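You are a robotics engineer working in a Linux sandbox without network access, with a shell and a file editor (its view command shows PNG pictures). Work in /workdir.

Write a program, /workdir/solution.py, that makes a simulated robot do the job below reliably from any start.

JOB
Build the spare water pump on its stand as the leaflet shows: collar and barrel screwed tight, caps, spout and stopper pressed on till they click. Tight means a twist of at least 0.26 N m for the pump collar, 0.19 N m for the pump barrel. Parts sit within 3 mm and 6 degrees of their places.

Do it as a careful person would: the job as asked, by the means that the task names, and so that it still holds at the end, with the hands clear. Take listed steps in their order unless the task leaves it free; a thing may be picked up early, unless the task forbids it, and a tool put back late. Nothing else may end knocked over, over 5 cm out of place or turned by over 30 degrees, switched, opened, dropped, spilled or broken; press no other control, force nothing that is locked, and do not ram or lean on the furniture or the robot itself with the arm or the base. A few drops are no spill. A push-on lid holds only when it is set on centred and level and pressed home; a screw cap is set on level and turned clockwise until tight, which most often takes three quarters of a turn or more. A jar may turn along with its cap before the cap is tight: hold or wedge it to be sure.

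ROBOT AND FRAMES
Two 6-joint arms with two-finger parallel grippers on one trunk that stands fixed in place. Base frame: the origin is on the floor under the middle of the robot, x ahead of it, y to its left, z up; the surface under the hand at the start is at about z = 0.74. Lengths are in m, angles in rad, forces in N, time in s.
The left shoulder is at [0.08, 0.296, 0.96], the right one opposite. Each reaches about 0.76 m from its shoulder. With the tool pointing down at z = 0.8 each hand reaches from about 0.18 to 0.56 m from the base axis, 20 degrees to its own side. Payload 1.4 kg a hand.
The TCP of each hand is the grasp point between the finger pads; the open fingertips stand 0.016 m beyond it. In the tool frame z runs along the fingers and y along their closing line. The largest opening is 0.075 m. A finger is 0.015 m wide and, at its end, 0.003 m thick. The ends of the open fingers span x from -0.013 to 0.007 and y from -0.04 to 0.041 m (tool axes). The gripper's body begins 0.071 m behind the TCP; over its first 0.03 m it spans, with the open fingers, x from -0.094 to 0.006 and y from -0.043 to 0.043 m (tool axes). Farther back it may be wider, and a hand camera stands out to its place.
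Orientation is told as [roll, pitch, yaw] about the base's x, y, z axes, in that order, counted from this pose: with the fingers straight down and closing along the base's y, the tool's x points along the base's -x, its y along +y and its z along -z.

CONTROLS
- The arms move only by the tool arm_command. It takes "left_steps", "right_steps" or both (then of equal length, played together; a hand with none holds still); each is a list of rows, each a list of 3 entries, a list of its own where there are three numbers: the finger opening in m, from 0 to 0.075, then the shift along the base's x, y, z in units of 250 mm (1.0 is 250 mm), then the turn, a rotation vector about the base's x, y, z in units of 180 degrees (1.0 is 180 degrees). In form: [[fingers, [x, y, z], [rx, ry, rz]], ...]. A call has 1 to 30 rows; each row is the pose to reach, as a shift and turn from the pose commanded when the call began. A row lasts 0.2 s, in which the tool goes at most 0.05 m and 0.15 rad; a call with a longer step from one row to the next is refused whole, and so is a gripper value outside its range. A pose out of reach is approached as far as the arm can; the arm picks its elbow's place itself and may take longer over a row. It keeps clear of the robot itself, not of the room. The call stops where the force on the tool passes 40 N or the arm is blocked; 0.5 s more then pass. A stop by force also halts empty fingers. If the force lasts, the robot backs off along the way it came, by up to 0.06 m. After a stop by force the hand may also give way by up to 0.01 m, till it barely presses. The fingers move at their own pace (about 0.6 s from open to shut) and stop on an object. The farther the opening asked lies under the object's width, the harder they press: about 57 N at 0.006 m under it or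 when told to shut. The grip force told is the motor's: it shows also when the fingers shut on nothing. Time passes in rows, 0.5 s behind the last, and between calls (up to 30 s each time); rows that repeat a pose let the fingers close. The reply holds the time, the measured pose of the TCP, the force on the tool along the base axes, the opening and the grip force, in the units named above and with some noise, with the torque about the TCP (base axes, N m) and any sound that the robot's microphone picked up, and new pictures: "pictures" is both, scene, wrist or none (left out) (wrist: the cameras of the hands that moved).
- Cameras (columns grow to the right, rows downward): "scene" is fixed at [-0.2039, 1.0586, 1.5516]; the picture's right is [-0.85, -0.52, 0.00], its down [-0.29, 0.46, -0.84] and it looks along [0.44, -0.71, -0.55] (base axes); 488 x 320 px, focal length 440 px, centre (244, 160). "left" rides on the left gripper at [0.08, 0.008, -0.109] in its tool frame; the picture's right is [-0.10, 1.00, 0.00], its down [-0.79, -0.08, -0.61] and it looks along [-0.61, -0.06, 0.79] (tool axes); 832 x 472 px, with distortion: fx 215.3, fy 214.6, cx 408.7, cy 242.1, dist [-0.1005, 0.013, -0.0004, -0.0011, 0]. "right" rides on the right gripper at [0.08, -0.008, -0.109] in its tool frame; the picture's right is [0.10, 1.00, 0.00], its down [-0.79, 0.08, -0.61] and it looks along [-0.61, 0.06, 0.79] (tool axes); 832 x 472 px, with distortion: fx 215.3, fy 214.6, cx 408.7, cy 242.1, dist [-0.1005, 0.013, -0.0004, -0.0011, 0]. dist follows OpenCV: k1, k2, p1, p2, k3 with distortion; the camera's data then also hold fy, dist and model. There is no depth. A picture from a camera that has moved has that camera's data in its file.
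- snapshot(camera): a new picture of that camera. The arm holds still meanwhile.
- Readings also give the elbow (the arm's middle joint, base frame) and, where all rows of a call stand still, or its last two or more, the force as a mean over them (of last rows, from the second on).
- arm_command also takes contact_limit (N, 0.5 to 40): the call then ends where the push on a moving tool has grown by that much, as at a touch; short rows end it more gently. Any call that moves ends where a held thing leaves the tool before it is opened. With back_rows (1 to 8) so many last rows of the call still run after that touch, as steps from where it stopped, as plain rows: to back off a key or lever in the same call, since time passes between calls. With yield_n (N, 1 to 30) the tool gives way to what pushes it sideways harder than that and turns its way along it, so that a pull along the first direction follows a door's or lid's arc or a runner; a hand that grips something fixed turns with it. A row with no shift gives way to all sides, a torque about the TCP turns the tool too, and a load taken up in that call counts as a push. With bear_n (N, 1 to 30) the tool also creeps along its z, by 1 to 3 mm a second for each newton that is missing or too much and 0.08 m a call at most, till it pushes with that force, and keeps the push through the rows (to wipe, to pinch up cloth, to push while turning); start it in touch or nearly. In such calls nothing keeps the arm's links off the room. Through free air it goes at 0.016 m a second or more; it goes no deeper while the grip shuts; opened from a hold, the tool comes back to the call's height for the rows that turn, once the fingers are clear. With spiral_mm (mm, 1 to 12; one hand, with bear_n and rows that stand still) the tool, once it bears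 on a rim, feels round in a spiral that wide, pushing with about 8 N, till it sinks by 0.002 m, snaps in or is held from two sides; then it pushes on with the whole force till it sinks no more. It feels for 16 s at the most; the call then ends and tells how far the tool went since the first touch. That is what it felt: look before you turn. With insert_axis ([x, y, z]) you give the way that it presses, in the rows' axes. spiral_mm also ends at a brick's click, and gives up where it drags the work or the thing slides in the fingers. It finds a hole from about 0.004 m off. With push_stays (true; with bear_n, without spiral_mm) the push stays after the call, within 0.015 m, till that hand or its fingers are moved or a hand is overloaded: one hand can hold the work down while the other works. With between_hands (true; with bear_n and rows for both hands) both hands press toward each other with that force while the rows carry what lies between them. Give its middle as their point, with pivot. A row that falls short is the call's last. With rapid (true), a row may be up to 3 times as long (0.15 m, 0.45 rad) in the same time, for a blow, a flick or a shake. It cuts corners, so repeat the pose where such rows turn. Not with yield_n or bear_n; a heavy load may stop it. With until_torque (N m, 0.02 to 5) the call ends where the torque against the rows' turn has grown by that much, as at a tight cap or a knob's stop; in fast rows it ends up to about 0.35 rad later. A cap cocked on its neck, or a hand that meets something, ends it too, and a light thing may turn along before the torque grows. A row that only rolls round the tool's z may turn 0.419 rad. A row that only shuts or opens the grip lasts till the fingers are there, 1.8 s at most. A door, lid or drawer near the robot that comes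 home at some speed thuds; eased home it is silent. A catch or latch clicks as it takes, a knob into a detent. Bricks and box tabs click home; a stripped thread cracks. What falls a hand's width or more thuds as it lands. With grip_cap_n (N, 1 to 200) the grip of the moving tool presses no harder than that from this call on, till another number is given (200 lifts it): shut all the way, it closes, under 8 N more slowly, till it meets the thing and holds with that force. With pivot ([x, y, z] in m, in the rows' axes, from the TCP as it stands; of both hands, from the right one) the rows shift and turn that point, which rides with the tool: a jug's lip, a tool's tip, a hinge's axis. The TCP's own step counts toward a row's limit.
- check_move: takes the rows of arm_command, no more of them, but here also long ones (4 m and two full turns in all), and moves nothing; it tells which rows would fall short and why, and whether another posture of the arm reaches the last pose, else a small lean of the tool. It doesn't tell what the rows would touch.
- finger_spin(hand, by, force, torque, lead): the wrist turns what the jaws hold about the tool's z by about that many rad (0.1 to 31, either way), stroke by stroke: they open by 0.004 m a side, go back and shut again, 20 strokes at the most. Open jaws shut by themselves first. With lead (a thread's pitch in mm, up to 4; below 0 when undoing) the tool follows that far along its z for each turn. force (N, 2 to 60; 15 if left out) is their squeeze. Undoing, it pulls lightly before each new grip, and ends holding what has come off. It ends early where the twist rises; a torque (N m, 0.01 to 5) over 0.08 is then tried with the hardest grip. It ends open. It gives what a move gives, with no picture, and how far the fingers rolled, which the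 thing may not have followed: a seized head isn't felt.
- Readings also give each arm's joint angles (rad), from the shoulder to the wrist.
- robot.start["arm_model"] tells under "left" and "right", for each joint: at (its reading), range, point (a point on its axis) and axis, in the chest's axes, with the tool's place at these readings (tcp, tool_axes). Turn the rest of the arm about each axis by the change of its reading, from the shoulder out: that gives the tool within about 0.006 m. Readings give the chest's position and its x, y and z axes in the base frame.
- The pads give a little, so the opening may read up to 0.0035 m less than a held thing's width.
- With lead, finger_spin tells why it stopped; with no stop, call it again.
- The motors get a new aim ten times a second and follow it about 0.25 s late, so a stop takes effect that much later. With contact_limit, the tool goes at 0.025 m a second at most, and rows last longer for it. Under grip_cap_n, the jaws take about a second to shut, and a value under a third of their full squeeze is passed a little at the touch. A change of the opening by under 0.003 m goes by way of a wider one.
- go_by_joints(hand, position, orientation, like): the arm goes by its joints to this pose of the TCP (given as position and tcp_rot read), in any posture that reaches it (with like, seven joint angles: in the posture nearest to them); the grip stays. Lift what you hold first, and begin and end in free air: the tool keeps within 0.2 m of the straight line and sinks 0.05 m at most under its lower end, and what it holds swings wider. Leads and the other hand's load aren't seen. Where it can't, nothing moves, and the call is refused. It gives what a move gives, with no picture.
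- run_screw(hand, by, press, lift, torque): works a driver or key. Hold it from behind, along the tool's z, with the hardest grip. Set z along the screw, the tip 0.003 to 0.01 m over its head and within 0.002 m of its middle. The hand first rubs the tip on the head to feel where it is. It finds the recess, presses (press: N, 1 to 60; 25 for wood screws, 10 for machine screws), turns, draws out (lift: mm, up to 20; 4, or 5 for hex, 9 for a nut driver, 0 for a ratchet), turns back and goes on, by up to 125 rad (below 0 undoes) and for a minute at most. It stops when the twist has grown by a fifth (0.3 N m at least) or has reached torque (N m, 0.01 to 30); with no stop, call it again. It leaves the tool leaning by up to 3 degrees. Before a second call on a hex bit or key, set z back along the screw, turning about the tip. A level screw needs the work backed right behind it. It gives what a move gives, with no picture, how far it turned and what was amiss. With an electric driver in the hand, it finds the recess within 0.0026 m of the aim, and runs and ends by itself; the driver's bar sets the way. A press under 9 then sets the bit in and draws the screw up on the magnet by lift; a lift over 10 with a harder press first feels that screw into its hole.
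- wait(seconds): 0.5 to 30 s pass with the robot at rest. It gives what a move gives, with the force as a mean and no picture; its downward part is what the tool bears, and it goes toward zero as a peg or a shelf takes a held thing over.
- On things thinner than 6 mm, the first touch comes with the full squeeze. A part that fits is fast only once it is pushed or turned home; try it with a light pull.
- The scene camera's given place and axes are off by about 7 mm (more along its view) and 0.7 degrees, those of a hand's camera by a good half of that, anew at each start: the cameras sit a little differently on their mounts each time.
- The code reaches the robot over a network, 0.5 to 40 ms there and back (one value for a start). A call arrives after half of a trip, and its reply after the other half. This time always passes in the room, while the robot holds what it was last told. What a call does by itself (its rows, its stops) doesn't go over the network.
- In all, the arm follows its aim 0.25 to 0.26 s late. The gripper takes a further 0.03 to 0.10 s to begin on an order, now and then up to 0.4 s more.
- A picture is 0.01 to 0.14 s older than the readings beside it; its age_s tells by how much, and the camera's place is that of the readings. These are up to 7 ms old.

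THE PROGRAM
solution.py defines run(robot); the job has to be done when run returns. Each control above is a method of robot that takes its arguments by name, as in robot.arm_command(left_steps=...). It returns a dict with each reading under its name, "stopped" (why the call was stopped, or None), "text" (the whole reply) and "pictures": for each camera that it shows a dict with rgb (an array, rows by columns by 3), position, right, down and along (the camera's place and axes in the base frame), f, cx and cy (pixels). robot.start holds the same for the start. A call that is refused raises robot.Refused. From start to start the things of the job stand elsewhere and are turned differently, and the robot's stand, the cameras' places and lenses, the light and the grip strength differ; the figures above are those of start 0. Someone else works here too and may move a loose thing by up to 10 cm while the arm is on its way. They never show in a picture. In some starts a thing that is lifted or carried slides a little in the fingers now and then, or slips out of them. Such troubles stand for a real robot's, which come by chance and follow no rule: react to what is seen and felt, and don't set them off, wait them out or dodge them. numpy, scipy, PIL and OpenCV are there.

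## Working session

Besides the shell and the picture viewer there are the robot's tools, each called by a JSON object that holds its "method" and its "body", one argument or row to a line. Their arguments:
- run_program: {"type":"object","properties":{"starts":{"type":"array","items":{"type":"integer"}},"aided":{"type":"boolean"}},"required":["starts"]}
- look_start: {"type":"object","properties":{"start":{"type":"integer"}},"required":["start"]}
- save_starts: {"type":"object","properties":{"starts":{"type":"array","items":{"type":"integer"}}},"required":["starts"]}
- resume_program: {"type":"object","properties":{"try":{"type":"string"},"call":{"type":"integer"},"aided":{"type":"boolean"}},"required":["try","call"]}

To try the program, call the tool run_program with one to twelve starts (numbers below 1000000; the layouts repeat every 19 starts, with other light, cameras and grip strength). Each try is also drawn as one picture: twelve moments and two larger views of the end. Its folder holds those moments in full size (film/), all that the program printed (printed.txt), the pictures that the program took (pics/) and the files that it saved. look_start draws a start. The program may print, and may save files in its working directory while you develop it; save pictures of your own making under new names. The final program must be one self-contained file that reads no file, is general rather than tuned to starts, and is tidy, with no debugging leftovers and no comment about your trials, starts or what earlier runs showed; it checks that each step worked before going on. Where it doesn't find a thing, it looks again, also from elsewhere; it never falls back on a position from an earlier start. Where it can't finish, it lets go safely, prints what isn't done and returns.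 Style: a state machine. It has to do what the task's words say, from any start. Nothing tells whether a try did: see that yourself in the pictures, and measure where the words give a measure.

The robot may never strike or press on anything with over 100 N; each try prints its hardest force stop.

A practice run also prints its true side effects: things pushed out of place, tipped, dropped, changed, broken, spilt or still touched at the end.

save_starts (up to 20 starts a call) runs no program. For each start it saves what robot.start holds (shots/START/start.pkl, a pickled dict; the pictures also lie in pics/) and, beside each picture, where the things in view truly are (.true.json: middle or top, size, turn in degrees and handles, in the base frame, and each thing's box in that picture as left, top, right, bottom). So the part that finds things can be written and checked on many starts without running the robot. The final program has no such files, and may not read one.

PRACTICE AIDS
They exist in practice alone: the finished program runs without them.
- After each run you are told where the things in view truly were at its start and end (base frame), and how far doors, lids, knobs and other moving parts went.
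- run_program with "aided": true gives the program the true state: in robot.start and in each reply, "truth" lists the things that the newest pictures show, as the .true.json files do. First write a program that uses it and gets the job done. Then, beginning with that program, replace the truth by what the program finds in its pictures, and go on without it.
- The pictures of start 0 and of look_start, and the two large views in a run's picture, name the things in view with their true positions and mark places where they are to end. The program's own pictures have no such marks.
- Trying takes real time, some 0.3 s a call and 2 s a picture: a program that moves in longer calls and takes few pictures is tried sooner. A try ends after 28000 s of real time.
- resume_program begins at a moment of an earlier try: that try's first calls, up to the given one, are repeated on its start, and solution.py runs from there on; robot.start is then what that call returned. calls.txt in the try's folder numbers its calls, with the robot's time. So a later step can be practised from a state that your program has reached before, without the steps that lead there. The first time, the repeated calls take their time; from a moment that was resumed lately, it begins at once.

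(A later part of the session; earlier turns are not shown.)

```bash
cd /workdir; cat src/30_vision.py
```

```text
# ---------------------------------------------------------------- estimation

class Belief:
    """A Kalman filter over the poses of all frames and the errors of both arms."""

    def __init__(self):
        self.spread = np.zeros((0, 0))
        self.members = []

    def add(self, member, sigma):
        size = len(self.spread)
        member.belief, member.slot = self, slice(size, size + len(sigma))
        self.members.append(member)
        self.spread = np.pad(self.spread, (0, len(sigma)))
        self.forget(member, sigma)

    def forget(self, member, sigma):
        self.spread[member.slot, :] = self.spread[:, member.slot] = 0
        self.loosen(member, sigma)

    def loosen(self, member, sigma):
        self.spread[member.slot, member.slot] += np.diag(np.square(sigma))

    def fade(self, frame, share, sigma):
        """Keep only a share of what is known about a small pose error that changes as things move."""
        frame.local = pose(turn(share * rotvec(frame.local[:3, :3])), share * frame.local[:3, 3])
        self.spread[frame.slot, :] *= share
        self.spread[:, frame.slot] *= share
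        self.loosen(frame, sigma * np.sqrt(1 - share ** 2))

    def nudge(self, step):
        for member in self.members:
            member.nudge(step[member.slot])

    def solve(self, information, pull, moved):
        """The total change of the state, given evidence taken after a change of `moved`."""
        system = np.eye(len(moved)) + information @ self.spread
        return self.spread @ np.linalg.solve(system, pull + information @ moved)

    def learn(self, information):
        spread = np.linalg.solve(np.eye(len(self.spread)) + self.spread @ information, self.spread)
        self.spread = (spread + spread.T) / 2

    def observe(self, rates, misses, sigma):
        """Take in measurements that differ from the belief by `misses`."""
        rates = rates / np.reshape(sigma, (-1, 1))
        self.nudge(self.solve(rates.T @ rates, rates.T @ (misses / sigma), np.zeros(len(self.spread))))
        self.learn(rates.T @ rates)


def doubt(across, along=None, lean=0.0, spin=0.0):
    """Standard deviations of a frame (mm, degrees): across and along its z, leaning, spinning."""
    along = across if along is None else along
    return np.array([across * MM, across * MM, along * MM, lean * DEG, lean * DEG, spin * DEG])


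class Frame:
    """A pose in the belief, relative to a parent frame or to the base."""

    def __init__(self, belief, parent=None, local=None, sigma=np.zeros(6)):
        self.parent, self.local = parent, np.eye(4) if local is None else local
        belief.add(self, sigma)

    def put(self, parent, local, sigma):
        self.parent, self.local = parent, local
        self.belief.forget(self, sigma)

    def attach(self, parent, sigma=np.zeros(6)):
        """Give the frame a new parent without moving it, and doubt its place a little more."""
        change = np.eye(len(self.belief.spread))
        change[self.slot] = adjoint(inverse(self.pose())) @ (self.rates() - parent.rates())
        self.belief.spread = change @ self.belief.spread @ change.T
        self.parent, self.local = parent, inverse(parent.pose()) @ self.pose()
        self.belief.loosen(self, sigma)

    def nudge(self, step):
        self.local = self.local @ pose(turn(step[3:]), step[:3])

    def pose(self):
        return self.parent.pose() @ self.local if self.parent else self.local

    def place(self):
        return self.pose()[:3, 3]

    def frozen(self, parent):
        """A copy that stays where the frame is now, as seen from `parent`."""
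        still = copy.copy(self)
        still.parent, still.local = parent, inverse(parent.pose()) @ self.pose()
        return still

    def rates(self):
        """How the frame moves in the base frame as the belief's state changes."""
        rates = self.parent.rates() if self.parent else np.zeros((6, len(self.belief.spread)))
        rates[:, self.slot] += adjoint(self.pose())
        return rates


class Body(Frame):
    """A frame with a shape, a colour, and an outline that is true to `blur` pixels and matches by `least` or more."""

    def __init__(self, belief, name, solids, tint, parent=None, blur=0.15):
        super().__init__(belief, parent)
        self.name, self.tint, self.blur, self.known = name, tint, blur, False
        self.least = 0.14 if name == "stand" else 0.22
        self.shape(solids)

    def shape(self, solids):
        self.solids = solids
        corners = np.vstack([solid.hull for solid in solids])
        self.middle = (corners.min(0) + corners.max(0)) / 2
        self.size = np.linalg.norm(corners - self.middle, axis=1).max()

    def skin(self):
        return np.vstack([solid.skin(5 * MM) for solid in self.solids])


class Part(Body):
    """A body that is handled. `rests` are its stable poses on a level surface, upright first."""

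    def __init__(self, belief, name, parent):
        super().__init__(belief, name, *SHAPES[name], parent)
        self.round = len(self.solids) == 1
        self.core = self.skin if name == "spout" else self.solids[0].skin(5 * MM)
        self.rests, self.radius = [np.eye(4)], self.core[self.core[:, 2] < self.core[:, 2].min() + MM, 0].max()
        centre, planes = self.core.mean(0), ConvexHull(self.core).equations
        heights = -(planes[:, :3] @ centre + planes[:, 3])
        stable = ((centre + planes[:, :3] * heights[:, None]) @ planes[:, :3].T + planes[:, 3]).max(1) < 1e-6
        stable &= (heights < 0.95 * np.linalg.norm(self.core - centre, axis=1).max()) & (name != "stand")
        for *down, offset in planes[stable][heights[stable].argsort()]:
            down = np.array(down if name == "spout" else [np.hypot(*down[:2]), 0, down[2]])
            if all(down @ rest[2, :3] > -0.8 for rest in self.rests):
                rest = pose(turn(swing(down + [1e-6, 0, 0], -UP)), (0, 0, -offset))
                self.rests.append(pose(t=-carry(rest, self.middle) * [1, 1, 0]) @ rest)


# ---------------------------------------------------------------- pictures

def camera_pose(picture):
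    u, _, v = np.linalg.svd(np.column_stack([picture[key] for key in ("right", "down", "along")]))
    return pose(u @ v, picture["position"])


def sample(image, pixels):
    pixels = pixels.astype(np.float32)
    return np.float32(cv2.remap(image, pixels[..., 0], pixels[..., 1], cv2.INTER_CUBIC,
                                borderMode=cv2.BORDER_REPLICATE))


def hidden(eye, points, bodies):
    """Which points lie behind any of the bodies; the camera's own housing hides nothing."""
    length, way = np.linalg.norm(eye - points, axis=1) - 0.045, unit(eye - points)
    behind = np.zeros(len(points), bool)
    for body in bodies:
        T = body.pose()
        offset = carry(T, body.middle) - points
        nearest = np.clip((offset * way).sum(1), 0, length)[:, None] * way
        near = (np.linalg.norm(offset - nearest, axis=1) < body.size) & ~behind
        if near.any():
            start, ray = carry(inverse(T), points[near]), way[near] @ T[:3, :3]
            behind[near] = np.min([solid.hit(start, ray) for solid in body.solids], axis=0) < length[near]
    return behind


class Outline:
    """Visible edge points of a body: in space, in the picture, their normals and colour weights."""

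    def __init__(self, points, pixels, normals, tints, total):
        self.points, self.pixels, self.normals, self.tints, self.total = points, pixels, normals, tints, total

    def __len__(self):
        return len(self.points)


class View:
    """One picture and the frame of the camera that took it."""

    RANGE = 0.62

    def __init__(self, picture, camera):
        self.image = np.ascontiguousarray(picture["rgb"])
        self.camera = camera
        self.focal = np.array([picture["f"], picture.get("fy", picture["f"])])
        self.centre = np.array([picture["cx"], picture["cy"]])
        self.lens = np.array(picture.get("dist", np.zeros(5)), float)

    def local_pixels(self, p):
        x, y = (p[..., k] / np.maximum(p[..., 2], MM) for k in (0, 1))
        k1, k2, p1, p2, _ = self.lens
        r2 = x * x + y * y
        k = 1 + k1 * r2 + k2 * r2 * r2
        return np.stack([x * k + 2 * p1 * x * y + p2 * (r2 + 2 * x * x),
                         y * k + p1 * (r2 + 2 * y * y) + 2 * p2 * x * y], -1) * self.focal + self.centre

    def pixels(self, points):
        return self.local_pixels(carry(inverse(self.camera.pose()), points))

    def covers(self, points, border=5):
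        p = carry(inverse(self.camera.pose()), points)
        pixels = self.local_pixels(p)
        inside = ((pixels > border) & (pixels < np.array(self.image.shape[1::-1]) - 1 - border)).all(-1)
        return inside & (p[..., 2] > 0.4 * np.linalg.norm(p, axis=-1)) & (np.linalg.norm(p, axis=-1) < self.RANGE)

    def hidden(self, points, bodies):
        return hidden(self.camera.place(), points, bodies)

    def shows(self, points, blockers):
        flat = points.reshape(-1, 3)
        seen = self.covers(flat)
        seen[seen] = ~self.hidden(flat[seen], blockers)
        return seen.reshape(points.shape[:-1])

    def outline(self, body, others=(), spacing=2.5):
        T, eye = body.pose(), self.camera.place()
        step = spacing * max(np.linalg.norm(carry(T, body.middle) - eye), 0.08) / self.focal[0]
        pieces = [solid.contour(carry(inverse(T), eye), step) for solid in body.solids]
        tints = np.vstack([np.tile(body.tint if solid.tint is None else solid.tint, (len(piece[0]), 1))
                           for solid, piece in zip(body.solids, pieces)])
        points, along, out = (np.vstack(column) @ T[:3, :3].T for column in zip(*pieces))
        points += T[:3, 3]
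        keep = ~self.hidden(points, [body])
        total = keep.sum()
        keep &= self.covers(points) & (np.linalg.norm(np.cross(along, unit(eye - points)), axis=1) > 0.25)
        keep[keep] = ~self.hidden(points[keep], [other for other in others if other is not body])
        points, along, out = points[keep], along[keep], out[keep]
        pixels = self.pixels(points)
        normals = unit(self.pixels(points + 1e-4 * along) - pixels)[:, ::-1] * [1, -1]
        normals *= np.sign(((self.pixels(points + 1e-4 * out) - pixels) * normals).sum(1))[:, None]
        return Outline(points, pixels, normals, tints[keep], total)

    def edges(self, outline, reach):
        """For each outline point the offset (pixels) and strength of the likeliest edge along its normal."""
        steps = np.arange(-reach - 1, reach + 1.01, 0.5)
        across = steps[None, :, None] * outline.normals[:, None]
        sideways = outline.normals[:, ::-1] * [1, -1]
        colours = sum(sample(self.image, (outline.pixels + k * sideways)[:, None] + across) for k in (-1, 0, 1)) / 3
        level = (colours * outline.tints[:, None]).sum(2)
        fall = level[:, :-2] - level[:, 2:]
        fall = np.maximum(fall, -0.15 * fall)
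        peak = (fall[:, 1:-1] >= fall[:, :-2]) & (fall[:, 1:-1] >= fall[:, 2:])
        merit = peak * np.sqrt(fall[:, 1:-1]) * np.exp(-0.5 * (steps[2:-2] / (0.8 * reach)) ** 2)
        best, rows = merit.argmax(1) + 1, np.arange(len(outline))
        a, b, c = (fall[rows, best + k] for k in (-1, 0, 1))
        offset = steps[1:-1][best] + np.clip(0.25 * (a - c) / np.minimum(a - 2 * b + c, -1e-6), -0.25, 0.25)
        return offset, b * (merit.max(1) > 0)

    def matches(self, outline, reach, likeness=None):
        """How well the outline fits the picture (up to 1) for each shift of up to `reach` pixels.

        With an image of how like the body each pixel's colour is, only edges of that colour count."""
        pick = np.unique(np.linspace(0, len(outline) - 1, 120).astype(int))
        pixels = np.rint(outline.pixels[pick]).astype(int)
        corner, size = pixels.min(0) - reach - 3, np.ptp(pixels, axis=0) + 2 * reach + 7

        def patch(image):
            return cv2.GaussianBlur(cv2.getRectSubPix(image, size, corner + (size - 1) / 2, patchType=cv2.CV_32F),
                                    (0, 0), 0.8)

        def slope(tint):
            level, trust = patch(self.image) @ np.float32(tint), 1
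            if likeness is not None:
                like = patch(likeness)
                level, trust = level + 0.1 * like, ramp(cv2.dilate(like, np.ones((5, 5))), -60, 130) ** (1 / 3)
            fall = np.stack([cv2.Sobel(level, -1, 1, 0), cv2.Sobel(level, -1, 0, 1)]) / -8
            return trust * fall / np.sqrt((fall ** 2).sum(0) + 3.0 ** 2)

        tints = list(map(tuple, outline.tints[pick].tolist()))
        slopes, side = {tint: slope(tint) for tint in set(tints)}, 2 * reach + 1
        score = np.zeros((side, side), np.float32)
        for (u, v), normal, tint in zip(pixels - corner - reach, outline.normals[pick].tolist(), tints):
            across, down = slopes[tint][:, v:v + side, u:u + side]
            cosine = np.maximum(across * normal[0] + down * normal[1], 0)
            score += cosine * cosine * cosine
        return score / len(pick)

    def levers(self, points, directions):
        """Pixels that each point goes along its direction for a small motion in the base frame."""
        pixels = self.pixels(points)
        gain = np.stack([((self.pixels(points + 1e-6 * axis) - pixels) * directions).sum(1) / 1e-6
                         for axis in np.eye(3)], 1)
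        return np.hstack([gain, np.cross(points, gain)])

    def relative_rates(self, body):
        return body.rates() - self.camera.rates()

    def clear(self, body, others):
        """Whether the body is near, well inside the picture and hardly hidden."""
        outline, sight = self.outline(body, others), carry(inverse(self.camera.pose()), body.place())
        return len(outline) > 0.7 * outline.total and np.linalg.norm(sight) < min(0.36, 1.6 * sight[2])

    def locate(self, body, others):
        """Move the belief to the body's outline, if that is where the belief allows; tells how well it shows."""
        outline = self.outline(body, others)
        if len(outline) < max(12, 0.2 * outline.total):
            return None
        belief = body.belief
        rates = self.levers(np.tile(outline.points.mean(0), (2, 1)), np.eye(2)) @ self.relative_rates(body)
        spread = rates @ belief.spread @ rates.T + np.eye(2)
        reach = int(min(64, 3.5 * np.sqrt(spread.diagonal().max()) + 1))
        shifts = np.dstack(np.meshgrid(*[np.arange(-reach, reach + 1)] * 2))
        distance = (shifts @ np.linalg.inv(spread) * shifts).sum(2)
        score = self.matches(outline, reach)
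        best = np.unravel_index((score - 0.008 * distance).argmax(), score.shape)
        if score[best] > body.least and reach > 6:
            belief.observe(rates, shifts[best], 1.5)
        return score[best]

    def choose(self, body, places, others, margin):
        """Move the body to the one of some places in its parent's frame that shows clearly better than its own."""
        places, scores = [body.local] + places, []
        for body.local in places:
            outline = self.outline(body, others)
            scores.append(self.matches(outline, 10).max() if len(outline) > 10 else 0)
        body.local = places[np.argmax(scores) if max(scores) > scores[0] + margin else 0]

    def evidence(self, body, others, reach):
        """What the edges near the body's outline say: information, pull, and the share that agrees."""
        outline = self.outline(body, others)
        if len(outline) < 8:
            return 0, 0, 0.0
        offset, strength = self.edges(outline, reach)
        weight = np.minimum(strength / 15, 1) ** 2 / (1 + (offset / (0.3 * reach)) ** 2) ** 2 / max(0.5, reach - 4) ** 2
        middle = outline.points.mean(0)
        rates = adjoint(pose(t=-middle)) @ self.relative_rates(body)
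        levers = np.column_stack([self.levers(outline.points, outline.normals) @ adjoint(pose(t=middle)),
                                  np.ones(len(outline))])
        information, pull = levers.T @ (levers * weight[:, None]), levers.T @ (weight * offset)
        # No outline is trusted beyond a slight shift, turn and swelling of all its edges.
        blur = body.blur * np.linalg.norm(middle - self.camera.place()) / self.focal[0]
        slack = np.array([blur] * 3 + [max(0.1 * DEG, blur / body.size)] * 3 + [body.blur]) ** 2
        damp = np.linalg.inv(np.eye(7) + information * slack)
        agreed = np.mean((np.abs(offset) < 1) & (strength > 4))
        return rates.T @ (damp @ information)[:6, :6] @ rates, rates.T @ (damp @ pull)[:6], agreed

    def fit(self, bodies, others, reaches=(4, 3, 2.5, 2, 1.5)):
        """Bring the belief in line with the bodies' outlines; tells how much of each agrees."""
        belief = self.camera.belief
        moved, agreed = np.zeros(len(belief.spread)), {}
        for reach in reaches:
            information, pull = np.zeros_like(belief.spread), np.zeros_like(moved)
            for body in bodies:
                more, harder, agreed[body] = self.evidence(body, others, reach)
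                if reach > 2 or agreed[body] > 0.35:
                    information, pull = information + more, pull + harder
            total = belief.solve(information, pull, moved)
            belief.nudge(total - moved)
            moved = total
        belief.learn(information)
        return agreed
```

```bash
cd /workdir; cat src/35_search.py src/40_arm.py
```

```text
# ---------------------------------------------------------------- finding things

def hues(view, board, blockers):
    """Redness, blueness and brightness of each pixel, measured against the colour of the board."""
    image = cv2.GaussianBlur(np.float32(view.image), (0, 0), 1.0)
    points = carry(board.pose(), grid(np.linspace(-0.36, 0.36, 48), np.linspace(-0.13, 0.13, 16)))
    colours = sample(image, view.pixels(points))[view.shows(points, blockers)]
    if len(colours) < 20:
        return None
    red, green, blue = np.moveaxis(np.log(image / (np.median(colours, axis=0) + 1) + 0.15), 2, 0)
    return red - green, blue - green, (red + green + blue) / 3 - np.log(1.15)


def best_place(votes, points, template, spins):
    """The pose at which a template, a function of its own x and y, gathers most votes on a map."""
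    offsets = grid(*[np.arange(-44, 45) * np.linalg.norm(points[1, 0] - points[0, 0])] * 2)
    scores = np.array([cv2.filter2D(np.float32(votes), -1, np.float32(template(*(offsets @ turn(spin * UP)).T[:2]).T),
                                    borderType=cv2.BORDER_CONSTANT) for spin in spins])
    k, i, j = np.unravel_index(scores.argmax(), scores.shape)
    return pose(turn(spins[k] * UP), points[i, j])


def board_guess(views, blockers):
    """Where the pictures show a green area of the board's size."""
    points, votes = grid(np.arange(0.1, 0.8, 0.01), np.arange(-0.7, 0.9, 0.01), BOARD_TOP), 0
    for view, hands in zip(views, blockers):
        red, green, _ = np.log(sample(cv2.blur(view.image, (5, 5)), view.pixels(points)) + 4).transpose(2, 0, 1)
        seen = view.shows(points, hands)
        votes = votes + seen * (2 * ramp(green - red, *np.percentile((green - red)[seen], [40, 90])) - 1)
    return best_place(votes, points, lambda x, y: (abs(x) < BOARD_SIZE[0]) & (abs(y) < BOARD_SIZE[1]),
                      np.arange(-120, -59, 3) * DEG)


def fit_board(view, board, blockers):
    """Fit the board to the area that has its colour, which shadows along its edges don't have."""
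    colours = hues(view, board, blockers)
    if colours is None:
        return 0
    red, blue, light = colours
    area = np.uint8((red < 0.05) & (red > -0.15) & (abs(blue) < 0.12) & (light < 0.42))
    sketch = copy.copy(view)
    sketch.lens, sketch.focal, sketch.centre = np.zeros(5), np.array([200.0, 200.0]), np.array([420.0, 280.0])
    rays = grid(np.arange(-420, 420) / 200, np.arange(-280, 280) / 200, 1).transpose(1, 0, 2)
    area = cv2.remap(cv2.dilate(cv2.erode(area, np.ones((7, 7))), np.ones((9, 9))), np.float32(view.local_pixels(rays)),
                     None, cv2.INTER_NEAREST)
    border = max(cv2.findContours(area, cv2.RETR_EXTERNAL, cv2.CHAIN_APPROX_NONE)[0], key=cv2.contourArea)
    sketch.image = np.dstack([cv2.GaussianBlur(cv2.fillPoly(0 * area + 200, [cv2.convexHull(border)], 0), (0, 0), 1)] * 3)
    sketch.covers = view.covers
    return sketch.fit([board], blockers, (60, 45, 30, 20, 14, 10, 7, 5, 4, 3))[board]


class Sighting:
    """A view that is kept for searching, with images of how like each part's colour its pixels are."""

    BENCH = 0.005 * grid(np.arange(-111, 111), np.arange(-38, 61))

    def __init__(self, view, board, hands, colours):
        self.view, self.board = copy.copy(view), board
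        self.view.camera, self.hands = view.camera.frozen(board), [hand.frozen(board) for hand in hands]
        red, blue, light = colours
        bench = carry(board.pose(), self.BENCH)
        self.seen = self.view.shows(bench[1::3, 1::3], hands).repeat(3, 0).repeat(3, 1)
        beside = (abs(self.BENCH[..., :2]) - BOARD_SIZE).max(2)
        table = view.pixels(bench)[self.seen & (beside > 0.015) & (beside < 0.06) & (self.BENCH[..., 1] > -0.15)]
        table_blue, table_light = (np.median(sample(image, table[None])) if len(table) else usual
                                   for image, usual in ((blue, -0.05), (light, 0.45)))
        likeness = {None: np.min([ramp(red, 0.02, 0.06), ramp(red, 0.26, 0.2), ramp(blue - table_blue, 0.018, 0.045),
                                  ramp(blue, 0.2, 0.12), ramp(light, -0.25, 0)], axis=0),
                    "leaflet": ramp(light - table_light, 0.1, 0.4)}
        for name, (a, b) in HUES.items():
            along, across = (red * a + blue * b) / np.hypot(a, b), abs(red * b - blue * a) / np.hypot(a, b)
            likeness[name] = ramp(along / np.hypot(a, b), 0.3, 0.65) * ramp(across - 0.2 * along, 0.13, 0.03)
        likeness["stand"] = np.maximum(likeness["stand"], 0.5 * np.min([ramp(red + blue, 0.05, 0.12), ramp(red, 0.2, 0.15),
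                                                                  ramp(blue, 0.01, 0.04), ramp(light, 0.25, 0.1)], axis=0))
        self.images = {name: np.uint8(255 * image) for name, image in likeness.items()}

    def likeness(self, body):
        return self.images.get(body.name, self.images[None])

    def map(self, body, height):
        """How like the body the bench looks, on a level at that height over the board."""
        return self.seen * sample(self.likeness(body),
                                  self.view.pixels(carry(self.board.pose(), self.BENCH + height * UP))) / 255


def leaflet_guess(leaflet, sightings):
    """Where a bright sheet of the leaflet's width rises from the table, in the board's frame."""
    votes = sum(s.map(leaflet, -4 * MM) for s in sightings) / (sum(s.seen for s in sightings) + 0.5)
    points = Sighting.BENCH[::2, ::2] + (TABLE - BOARD_TOP) * UP
    foot = best_place((votes * (Sighting.BENCH[..., 1] > BOARD_SIZE[1]))[::2, ::2], points,
                      lambda x, y: (abs(y) < 0.035) * (abs(x) < 0.26) * np.where((abs(x) < 0.21) & (y > -MM), 1, -1),
                      np.arange(-21, 22, 3) * DEG)
    return foot @ shift(y=91 * MM)


Find = namedtuple("Find", "score place part")


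def merit(option):
    return option.score


class Finder:
    """Looks for parts in kept views: first by their colour, then by their outline in each resting pose."""

    SHIFTS = grid(*[np.linspace(-0.024, 0.024, 33)] * 2)
    RING = np.array([turn(k * np.pi / 16 * UP)[:, 0] for k in range(32)])

    def __init__(self, cell, sightings):
        self.cell, self.sightings = cell, sightings

    def spots(self, part, height):
        """Places on the bench where something has about the part's colour and size."""
        size = np.clip(np.ptp(part.core[:, 0]) / 0.01, 1.2, 5)
        votes = 0
        for sighting in self.sightings:
            like = np.float32(sighting.map(part, height))
            blob = cv2.GaussianBlur(like, (0, 0), 0.6 * size) - cv2.GaussianBlur(like, (0, 0), 2 * size)
            votes = votes + np.sqrt(np.maximum(cv2.dilate(blob, np.ones((3, 3))), 0))
        votes = cv2.GaussianBlur(votes / (sum(s.seen for s in self.sightings) + 0.5), (0, 0), 1)
        peaks = (votes == cv2.dilate(votes, np.ones((7, 7)))) & (votes > 0.1)
        return Sighting.BENCH[peaks][np.argsort(-votes[peaks])]

    def poses(self, part, spot, rest):
        """Ways in which the part may rest so at a spot: flat on a surface, or leaning over an edge."""
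        if rest is part.rests[0] and part.name == "spout":
            return [SPOUT_HOLDER]
        floors = self.cell.floor(spot + (part.radius + 10 * MM) * self.RING, part)
        supports = [shift(z=height) for height in np.unique(floors)]
        if np.ptp(floors) and rest is part.rests[0] and part.radius > 0.012 and part.name != "stand":
            across = np.cross(UP, unit((floors.mean() - floors) @ self.RING))
            supports += [pose(turn(lean * across), (floors.min() + lean * part.radius) * UP)
                         for lean in np.ptp(floors) / part.radius * np.array([0.6, 0.85])]
        return [pose(t=spot) @ support @ pose(turn(k * 105 * DEG * UP)) @ rest
                for k in range(1 if abs(rest[2, 2]) > 0.99 else 24) for support in supports]

    def stands(self, part, place):
        """Whether a part could stand upright so, neither sunk into an edge nor afloat."""
        def gaps(radius):
            ring = carry(place, radius * self.RING)
            return ring[:, 2] - self.cell.floor(ring, part)

        if part.name in ("spout", "stand") or tilt(place) < DEG:
            return part.name in ("spout", "stand") or gaps(part.radius - 3 * MM).min() > -MM and gaps(3 * MM).min() < MM
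        return gaps(5 * MM).max() > 2 * MM and gaps(part.radius + 2 * MM)[carry(place, self.RING)[:, 2].argmax()] < 9 * MM

    def judge(self, part, solids, place, sightings):
        """How well the views show the solids near a pose, and the pose shifted to where they do best."""
        ghost, board = copy.copy(part), self.cell.board.pose()
        ghost.parent, ghost.local, ghost.solids = None, board @ place, solids
        middle, total, weight = carry(place, part.middle), np.zeros(self.SHIFTS.shape[:2]), 0.15
        for sighting, blockers in sightings:
            view = sighting.view
            outline = view.outline(ghost, blockers)
            share = len(outline) / max(outline.total, 1)
            if share > 0.4 and len(outline) > 7:
                shifts = view.pixels(carry(board, middle + self.SHIFTS)) - view.pixels(carry(board, middle))
                reach = int(min(np.abs(shifts).max(), 30)) + 2
                score = cv2.dilate(view.matches(outline, reach, sighting.likeness(part)), np.ones((3, 3)))
                score = np.maximum(score, 0.85 * cv2.dilate(score, np.ones((7, 7))))
                total, weight = total + share * sample(score, shifts + reach), weight + share
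        total = cv2.GaussianBlur(total, (0, 0), 0.6)
        return total.max() / weight, pose(t=self.SHIFTS[np.unravel_index(total.argmax(), total.shape)]) @ place

    def witnesses(self, part, middle):
        """The sightings that show a place best, each with the bodies that hide some of what is around it."""
        point, found = carry(self.cell.board.pose(), middle), []
        around = point + part.size * np.vstack([np.eye(3), -np.eye(3), np.zeros(3)]) * 0.8
        others = [body for body in self.cell.things() if body is not part]
        for sighting in self.sightings:
            view = sighting.view
            if view.covers(point):
                blockers = [body for body in sighting.hands + others if view.hidden(around, [body]).any()]
                sight = point - view.camera.place()
                quality = view.shows(around, blockers).mean() ** 2 * (sight @ view.camera.pose()[:3, 2]) / (sight @ sight) ** 1.5
                found.append((quality, sighting, blockers))
        return [entry[1:] for entry in sorted(found, key=lambda entry: -entry[0])[:4] if entry[0] > 0]

    def best(self, part, rest, spot):
        """The best match of the part's core at a spot. Standing firm is preferred where it fits about as well."""
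        def rated(place, witnesses):
            score, place = self.judge(part, part.solids[:None if part.name == "spout" else 1], place, witnesses)
            return Find(score - (0.07 if rest is not part.rests[0] else 0 if self.stands(part, place) else 0.15), place, part)

        witnesses, tried = self.witnesses(part, spot + carry(rest, part.middle)[2] * UP), []
        for place in self.poses(part, spot, rest):
            tried.append(rated(place, witnesses[:1]))
            if len(tried) == 7 and max(tried, key=merit).score < 0.18:
                break
        return max((rated(find.place, witnesses) if find.score > 0.15 else find for find in sorted(tried, key=merit)[-4:]),
                   key=merit)

    def spun(self, part, place):
        """The pose turned about the core's axis to where the rest of the part fits best."""
        witnesses = self.witnesses(part, carry(place, part.middle))[:2]
        spins = [place @ pose(turn(k * 6 * DEG * UP)) for k in range(30 if part.name == "stand" else 60)]
        return max(spins, key=lambda T: self.judge(part, part.solids, T, witnesses)[0])

    def vacant(self, spot, room):
        return all(np.hypot(*(spot - carry(part.local, part.middle))[:2]) > room + np.ptp(part.core, axis=0).min() / 2
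                   for part in self.cell.loose())

    def finds(self, part, rests, near):
        """Matches at the likeliest spots that no known part takes up, if asked only around `near`."""
        for rest in rests:
            if rest is part.rests[0] and part.name == "spout":
                spots = [carry(SPOUT_HOLDER, part.middle) * [1, 1, 0]]
            else:
                spots = [spot for spot in self.spots(part, carry(rest, part.middle)[2] - 3 * MM)
                         if self.vacant(spot, 0) and (near is None or np.hypot(*(spot - near)[:2]) < 0.15)]
            yield from (self.best(part, rest, spot) for spot in spots[:5 if part.name in HUES else 24 // len(rests) + 4])

    def search(self, parts, near=None):
        """Enter the parts that are found in the belief: first those that clearly stand upright, then the rest."""
        for least, count in ((0.66, 1), (0.33, None)):
            finds = [find for part in parts if not part.known for find in self.finds(part, part.rests[:count], near)]
            for score, place, part in sorted(finds, key=merit, reverse=True):
                if score > least and not part.known and self.vacant(carry(place, part.middle), 2 * MM):
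                    if part.name in ("stand", "collar"):
                        place = self.spun(part, place)
                    firm = tilt(place) < DEG and part.name != "spout"
                    part.put(self.cell.board, place, doubt(4, 0.3, 0.1, 5) if firm else doubt(4, 1.5, 3, 5))
                    part.known = True


# ---------------------------------------------------------------- arms

class Kinematics:
    """Closed-form kinematics of one arm. Joints: base, shoulder, elbow, wrist pitch, wrist yaw, roll."""

    UPPER, FORE, CRANK, WRIST, HAND, OFFSET = 0.264, 0.2523, 0.2402, 0.0741, 0.166, 0.044

    def __init__(self, model, chest):
        self.sign = -model["axis"][0][2]
        self.base = np.array([*model["point"][0][:2], model["point"][1][2]]) + chest
        self.low, self.high = np.delete(np.array(model["range"]), 2, 0).T
        self.low[2] = self.CRANK + 0.3

    def plane(self, base_angle):
        a = -self.sign * base_angle
        out, side = np.array([np.cos(a), np.sin(a), 0]), np.array([-np.sin(a), np.cos(a), 0])
        return side, lambda lean: np.sin(lean) * out + np.cos(lean) * UP

    def chain(self, q):
        """A point on each joint's axis, the axes, and the pose of the tool."""
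        side, way = self.plane(q[0])
        shoulder = self.base + 0.02 * way(np.pi / 2)
        elbow = shoulder + self.UPPER * way(q[1])
        wrist = elbow + self.FORE * way(q[1] + q[2] - self.CRANK)
        lean, yaw = q[1] + q[2] + q[3], self.sign * (q[4] - np.pi / 2)
        knuckle = wrist + self.WRIST * way(lean)
        z = way(lean) * np.cos(yaw) + side * np.sin(yaw)
        x = turn(-self.sign * q[5] * z) @ way(lean + np.pi / 2)
        tool = pose(np.column_stack([x, np.cross(z, x), z]), knuckle + self.HAND * z + self.OFFSET * x)
        axes = [-self.sign * UP, side, side, side, -self.sign * way(lean + np.pi / 2), -self.sign * z]
        return np.array([self.base, shoulder, elbow, wrist, knuckle, knuckle]), np.array(axes), tool

    def forward(self, q):
        return self.chain(q)[2]

    def links(self, q, first):
        """Points along the arm from one joint to the last."""
        points = self.chain(q)[0][first:5]
        return np.vstack([np.linspace(a, b, 7) for a, b in zip(points, points[1:])])

    def joints(self, T):
        """Joint angles for a pose of the tool; beyond its reach the elbow bends the wrong way."""
        x, z = T[:3, 0], T[:3, 2]
        knuckle = T[:3, 3] - self.HAND * z - self.OFFSET * x - self.base
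        base = -self.sign * heading(knuckle)
        side, way = self.plane(base)
        lean = np.arctan2(z @ way(np.pi / 2), z[2]) % (2 * np.pi)
        wrist = knuckle - self.WRIST * way(lean)
        out, up = wrist @ way(np.pi / 2) - 0.02, wrist[2]
        cosine = max((out ** 2 + up ** 2 - self.UPPER ** 2 - self.FORE ** 2) / (2 * self.UPPER * self.FORE), -1)
        bend = np.arccos(cosine) if cosine < 1 else 4 * (1 - cosine)
        shoulder = np.arctan2(out, up) - np.arctan2(self.FORE * np.sin(bend), self.UPPER + self.FORE * np.cos(bend))
        front = way(lean + np.pi / 2)
        return np.array([base, shoulder, bend + self.CRANK, lean - shoulder - bend - self.CRANK,
                         np.pi / 2 + self.sign * np.arcsin(np.clip(z @ side, -1, 1)),
                         -self.sign * np.arctan2(x @ np.cross(z, front), x @ front)])

    def room(self, q):
        """How far the nearest joint is from its end; negative if it is past it."""
        return min((q - self.low).min(), (self.high - q).min())


class ArmError:
    """Where the tool truly is for given readings: a skewed mount, joint offsets and sag, all learned."""

    SIGMA = np.array([0.01] * 3 + [0.025] * 2 + [0.02, 0.025, 0.025, 0.05, 0.05, 0.04] + [0.001, 0.002, 0.005, 0.02])
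    MASSES = (1.5, 1.0, 0.5, 0.9)

    def __init__(self, belief, kinematics):
        self.kinematics, self.values = kinematics, np.zeros(len(self.SIGMA))
        self.read = self.cached = None
        belief.add(self, self.SIGMA)

    def nudge(self, step):
        self.values, self.cached = self.values + step, None

    def note(self, read):
        self.read, self.cached = read, None

    def correct(self, read):
        """The true pose for a pose as read, and how it moves with each error."""
        points, axes, tool = self.kinematics.chain(self.kinematics.joints(read))
        weights = [(points[1] + points[2]) / 2, (points[2] + points[3]) / 2, points[4], points[4] + 0.07 * tool[:3, 2]]
        sag = np.array([sum(-9.8 * mass * np.cross(at - points[j], UP) @ axes[j]
                            for mass, at in zip(self.MASSES[j - 1:], weights[j - 1:])) for j in (1, 2, 3, 4)])
        angles = self.values[3:11] + np.r_[0, 0, 0, sag * self.values[11:], 0]
        motion, twists = pose(t=self.values[:3]), []
        for point, axis, angle in zip([points[0], points[0], *points], [*np.eye(3)[:2], *axes], angles):
            moved = motion[:3, :3] @ axis
            twists.append(np.r_[np.cross(carry(motion, point), moved), moved])
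            motion = motion @ about(point, axis * angle)
        twists = np.array(twists).T
        return motion @ read, np.hstack([np.eye(6)[:, :3], twists, twists[:, 3:7] * sag])

    def reading_for(self, true, rounds=5):
        read = true
        for _ in range(rounds):
            read = read @ inverse(self.correct(read)[0]) @ true
        return read

    def pose(self):
        self.cached = self.cached or self.correct(self.read)
        return self.cached[0]

    def rates(self):
        self.pose()
        rates = np.zeros((6, len(self.belief.spread)))
        rates[:, self.slot] = self.cached[1]
        return rates
```

```bash
cd /workdir; cat src/50_hand.py
```

```text
class Setback(Exception):
    """A move or a step didn't go as planned."""


class Arm:
    """One arm: its frames in the belief, and its moves. Goals are true poses of the tool, aims are as read."""

    OPEN, NARROW = 0.075, 0.03
    SHAKE = np.array([0.006, 0.02, -0.02, 0.018, 0.016, 0.012])

    def __init__(self, cell, side):
        start = cell.robot.start
        self.cell, self.side, self.opening, self.held, self.pinch = cell, side, self.OPEN, None, None
        self.kinematics = Kinematics(start["arm_model"][side], start["chest position"])
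        self.error = ArmError(cell.belief, self.kinematics)
        self.tool, self.read = Frame(cell.belief, self.error), np.eye(4)
        self.fingers = Body(cell.belief, "fingers", finger_solids(self.OPEN), DARK, self.tool)
        self.hand = Body(cell.belief, "hand", hand_solids(self.OPEN), DARK, self.tool)
        self.note(start)
        self.aim, self.lag = self.read, np.zeros(6)
        outward = np.sign(self.kinematics.base[1]) * 35 * DEG
        self.home = self.kinematics.joints(pose(hand_axes(outward, -0.3), self.kinematics.base * [1, 1, 0]
                                                + turn(outward * UP) @ [0.28, 0, 1.02]))
        self.mount = inverse(self.read) @ camera_pose(start["pictures"][side])
        self.camera = Frame(cell.belief, self.tool, self.mount, doubt(3, 3, 0.35, 0.35))

    def note(self, reply):
        roll, pitch, yaw = reply[self.side + "_tcp_rot"]
        self.moved_to(pose(hand_axes(yaw, pitch, roll), reply[self.side + "_position"]))
        self.gap, self.force = reply[self.side + "_finger_gap"], np.array(reply[self.side + "_contact_force"])
        self.fingers.shape(finger_solids(round(self.gap, 4)))
        self.hand.shape(hand_solids(round(self.gap, 3)))

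    def moved_to(self, read):
        change = inverse(self.read) @ read
        moved = np.linalg.norm(change[:3, 3]) / 0.1 + np.linalg.norm(rotvec(change[:3, :3])) / 0.5
        self.read = read
        self.error.note(read)
        if moved > 0.01:
            self.cell.belief.fade(self.tool, np.exp(-moved), doubt(0.6, 0.6, 0.1, 0.15))

    def pose(self):
        return self.tool.pose()

    def reading_for(self, goal):
        return self.error.reading_for(goal @ inverse(self.tool.local))

    def joints(self):
        return self.kinematics.joints(self.read)

    def joints_for(self, goal):
        return self.kinematics.joints(self.error.reading_for(goal, 1))

    def ahead(self, read):
        """The aim at which the soft arm comes to rest at a reading."""
        return pose(turn(self.lag[3:]) @ read[:3, :3], read[:3, 3] + self.lag[:3])

    def aim_for(self, goal):
        return self.ahead(self.reading_for(goal))

    def call(self, aims, **options):
        """Send the arm through some aims. Tells why it ended short, if it did."""
        rows = [[min(self.opening, self.OPEN), list((T[:3, 3] - self.aim[:3, 3]) / 0.25),
                 list(rotvec(T[:3, :3] @ self.aim[:3, :3].T) / np.pi)] for T in aims]
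        reply = self.cell.note(self.cell.robot.arm_command(**{self.side + "_steps": rows}, **options))
        stop = reply["stopped"] or ("out of reach" if "out of reach" in reply["text"] else None)
        self.aim = self.read if stop else aims[-1]
        if self.held and self.gap < STEPS[self.held.name].width - 6 * MM:
            part = self.held
            self.cell.lose(part)
            raise Setback(f"the {part.name} slipped out of the fingers")
        return stop

    @staticmethod
    def line(start, end, stride=0.048, twist=0.145):
        step, spin = end[:3, 3] - start[:3, 3], rotvec(end[:3, :3] @ start[:3, :3].T)
        count = int(max(np.linalg.norm(step) / stride, np.linalg.norm(spin) / twist)) + 1
        return [pose(turn(spin * k / count) @ start[:3, :3], start[:3, 3] + step * k / count)
                for k in range(1, count + 1)]

    def follow(self, aims, **options):
        """Like call, for any number of aims at any distance."""
        aims = [T for a, b in zip([self.aim] + aims, aims) for T in self.line(a, b)]
        while aims:
            turned = np.cumsum([np.linalg.norm(rotvec(a[:3, :3].T @ b[:3, :3])) for a, b in zip([self.aim] + aims, aims)])
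            count = min(30, int((turned < 3.1).sum()))
            stop, aims = self.call(aims[:count], **options), aims[count:]
            if stop:
                return stop
        return None

    def go(self, aims):
        stop = self.follow(aims)
        if stop:
            raise Setback(f"the {self.side} arm was stopped: {stop}")

    def straight(self, goal, stride=0.012):
        self.go(self.line(self.aim, self.aim_for(goal), stride))

    def move(self, way):
        """Shift the hand; where it can't rise straight, the whole arm leans back."""
        aim = pose(t=way) @ self.aim
        if self.kinematics.room(self.kinematics.joints(aim)) < 0:
            aim = self.kinematics.forward(self.kinematics.joints(self.aim) - [0, way[2] / 0.42, 0, 0, 0, 0])
        if way.any():
            aims = self.line(self.aim, aim, 0.005)
            self.go(self.shaken(aims, [0.5] * len(aims)) + aims[-1:])

    def shaken(self, aims, strengths):
        """Aims with all joints rocking about them, so that friction can't hold the joints back."""
        rows = []
        for k, (aim, strength) in enumerate(zip(aims, strengths)):
            signs = np.array([(-1) ** ((k + 1) // 2)] + 5 * [(-1) ** (k // 2)])
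            rows.append(self.kinematics.forward(self.kinematics.joints(aim) + strength * self.SHAKE * signs))
        return rows

    def settle(self, goal, within=0.6 * MM, tries=2):
        """Come to rest at a goal in free air, learning how far the arm stays behind its aim."""
        wanted = self.reading_for(goal)
        for _ in range(tries):
            aim = self.ahead(wanted)
            aims = self.line(self.aim, aim, 0.006)[:-1]
            self.go(self.shaken(aims + [aim] * 12, [0.7] * len(aims) + list(np.linspace(1.05, 0.15, 12))) + [aim])
            miss = np.r_[(wanted - self.read)[:3, 3], rotvec(wanted[:3, :3] @ self.read[:3, :3].T)]
            if miss[2] < -9 * MM or np.hypot(*miss[:2]) > 10 * MM:
                raise Setback(f"something is in the way of the {self.side} hand")
            self.lag += miss * (0.4 + 0.5 * ramp(abs(miss) / ([MM] * 3 + [0.004] * 3), 1, 4))
            if np.linalg.norm(miss[:3] * [1, 1, 0.4]) < within:
                return

    def glide(self, goal, strength=0.75, rows=8):
        """Go a short way in touch with things, rocking slightly."""
        aims = self.line(self.aim, self.aim_for(goal), 0.002)
        aims += aims[-1:] * max(2, rows - len(aims))
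        self.go(self.shaken(aims, [strength] * len(aims)) + aims[-1:])

    def rock(self, goal, radius):
        """Press lightly toward a goal while circling around it."""
        aim = self.aim_for(goal)
        aims = [pose(t=radius * turn(k * 15 * DEG * UP)[:, 0]) @ aim for k in range(24)] + [aim] * 4
        self.go(self.shaken(aims, [0.9] * len(aims)) + [aim])

    def relax(self):
        """Stop pressing on whatever the hand touches."""
        self.go(self.line(self.aim, self.ahead(self.read), 0.006))

    def grip(self, opening, **options):
        self.opening = opening
        self.call([self.aim] * 3, **options)

    def release(self, opening):
        """Open the fingers, but not against anything that stands beside them."""
        before = self.gap
        self.grip(opening)
        if self.gap < min(opening, self.OPEN) - 3 * MM:
            self.grip((before + self.gap) / 2)

    def hold(self, part, point):
        """Note that the fingers have closed on a point of a part."""
        part.attach(self.tool)
        self.held, self.pinch = part, point
        self.centre(doubt(1 + abs(carry(part.local, point)[1]) / MM, 0.7, 2, 2))

    def centre(self, sigma):
        """The held part may have shifted by about sigma, but its axis is midway between the pads."""
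        part, belief = self.held, self.cell.belief
        belief.loosen(part, sigma)
        points, across = self.pinch - np.outer([0, 0.02], UP), part.local[1, :3]
        rates = np.zeros((2, len(belief.spread)))
        rates[:, part.slot] = np.hstack([[across] * 2, np.cross(points, across)])
        belief.observe(rates, -carry(part.local, points)[:, 1], np.array([0.3, 0.6]) * MM)

    def look(self):
        return self.view(self.cell.note(self.cell.robot.snapshot(camera=self.side)))

    def view(self, reply):
        picture = reply["pictures"][self.side]
        self.moved_to(camera_pose(picture) @ inverse(self.mount))
        return View(picture, self.camera)


class Cell:
    """The two arms and all that is known about the bench."""

    def __init__(self, robot):
        self.robot, self.belief, self.clicks = robot, Belief(), 0
        self.arms = [Arm(self, side) for side in ("left", "right")]
        self.board = Body(self.belief, "board", BOARD, DARK, blur=0.25)
        self.holders = Body(self.belief, "holders", HOLDERS, LIGHT, self.board, blur=0.4)
        self.leaflet = Body(self.belief, "leaflet", LEAFLET, LIGHT, self.board, blur=2)
        self.parts = {name: Part(self.belief, name, self.board) for name in STEPS}
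        self.stand, self.readings = self.parts["stand"], {}
        self.note(robot.start)

    def note(self, reply):
        self.clicks += "snap" in reply["text"]
        if "left_position" in reply or "right_position" in reply:
            self.readings = {**self.readings, **reply, "pictures": None, "text": ""}
            for arm in self.arms:
                arm.note(self.readings)
        return reply

    def other(self, arm):
        return self.arms[arm is self.arms[0]]

    def loose(self):
        return [part for part in self.parts.values() if part.known and part.parent is self.board]

    def pump(self):
        """The stand and what is on it."""
        return [part for part in self.parts.values() if self.stand.known and self.stand in (part, part.parent)]

    def things(self):
        return [body for body in (self.leaflet, self.holders, *self.parts.values())
                if body.known and (self.stand.known or body.parent is not self.stand)]

    def hands(self):
        return [body for arm in self.arms for body in (arm.fingers, arm.hand)]

    def floor(self, points, part=None):
        """The height of what lies under points, all in the board's frame: table, board or the stand's plate."""
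        heights = np.where((abs(points[..., :2]) < BOARD_SIZE).all(-1), 0, TABLE - BOARD_TOP)
        if self.stand.known and part is not self.stand:
            local = carry(inverse(self.stand.pose()) @ self.board.pose(), points)
            heights[(abs(local[..., :2]) < PLATE[:2]).all(-1)] = PLATE[2]
        return heights

    def seat(self, part):
        """Where a part belongs: upright on the stand, over the part that takes it."""
        step = STEPS[part.name]
        host = np.eye(4) if step.host == "stand" else self.parts[step.host].local
        place = pose(turn(heading(host[:, 0]) * UP), host[:3, 3]) @ SOCKETS.get(part.name, np.eye(4))
        return self.stand.pose() @ lifted(place, step.seat - place[2, 3])

    def lose(self, part):
        """Forget where a part is; its frame keeps the place where it was last."""
        part.attach(self.board)
        part.known = False
        for arm in self.arms:
            arm.held = None if arm.held is part else arm.held

    def sighting(self, view):
        colours = hues(view, self.board, self.hands() + self.pump())
        return [Sighting(view, self.board, self.hands(), colours)] if colours else []

    def study(self, arm, view, focus=(), count=6):
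        """Fit the fingers, the bodies in focus and the largest others. Tells how well each shows, if at all."""
        blockers, eye = self.things() + self.hands(), view.camera.place()
        others = sorted((body for body in self.things() if body not in (*focus, self.leaflet)
                         and view.covers(carry(body.pose(), body.middle))),
                        key=lambda body: np.linalg.norm(body.place() - eye) / min(body.size, 0.05))
        shown = {}
        for body in (arm.fingers, *others[:2], *focus, *others[2:]):
            if body in focus or len(shown) <= count:
                score = view.locate(body, blockers)
                shown.update({} if score is None else {body: score})
        view.fit([body for body, score in shown.items() if score > body.least], blockers)
        return shown

    def see(self, arm, focus=(), view=None):
        """Take a picture and learn from it. Loose parts that aren't where they were are looked for nearby."""
        view = view or arm.look()
        shown = self.study(arm, view, focus)
        for part in self.loose():
            family = [body for body in (self.pump() if part is self.stand else [part]) if body in shown]
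            if family and all(shown[body] < body.least for body in family) and (
                    set(family) & set(focus) or view.clear(part, self.things() + self.hands())):
                self.lose(part)
                Finder(self, self.sighting(view)).search([part], part.local[:3, 3])
                print(f"The {part.name} was not at its place" + ("; found it again." if part.known else "."))
                if part.known:
                    shown.update(self.study(arm, view, [part], 0))
        return shown

    def inspect(self, arm, focus=()):
        """See how a part sits in the fingers: it may have slid in them, or swung about the pads."""
        part, view = arm.held, arm.look()
        self.study(arm, view, count=0)
        view.choose(part, [about(carry(part.local, arm.pinch), [0, angle * DEG, 0]) @ part.local
                           for angle in range(-26, 27, 4)], self.hands(), 0.1)
        arm.centre(doubt(1.5, 2.5, 2, 2))
        return self.see(arm, [*focus, part], view)

    def find_spin(self, arm, part):
        """See a part that has been turned on the pump."""
        view = arm.look()
        if not part.round:
            view.choose(part, [part.local @ pose(turn(angle * DEG * UP)) for angle in range(-84, 85, 8)],
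                        self.things() + self.hands(), 0.06)
        return self.see(arm, [part], view)

    def take_stock(self, shots):
        """Find everything from scratch in pictures that are kept with their arms and readings."""
        def replay():
            for arm, readings, reply in shots:
                self.note(readings)
                yield arm, arm.view(reply)
            self.note(now)

        now, sightings = self.readings, []
        for arm, view in replay():
            self.study(arm, view)
            fit_board(view, self.board, self.hands())
            sightings += self.sighting(view)
        if not self.leaflet.known:
            self.leaflet.put(self.board, leaflet_guess(self.leaflet, sightings), doubt(12, 0.3, 0.1, 3))
        self.leaflet.known = self.holders.known = True
        Finder(self, sightings).search(self.parts.values())
        for arm in self.arms:
            self.belief.loosen(arm.error, 0.2 * ArmError.SIGMA)
            self.belief.loosen(arm.camera, doubt(0.5, 0.5, 0.1, 0.1))
        for arm, view in replay():
            self.study(arm, view, count=14)
            view.fit([self.leaflet], self.things() + self.hands(), (10, 7, 5, 4, 3, 2))
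```

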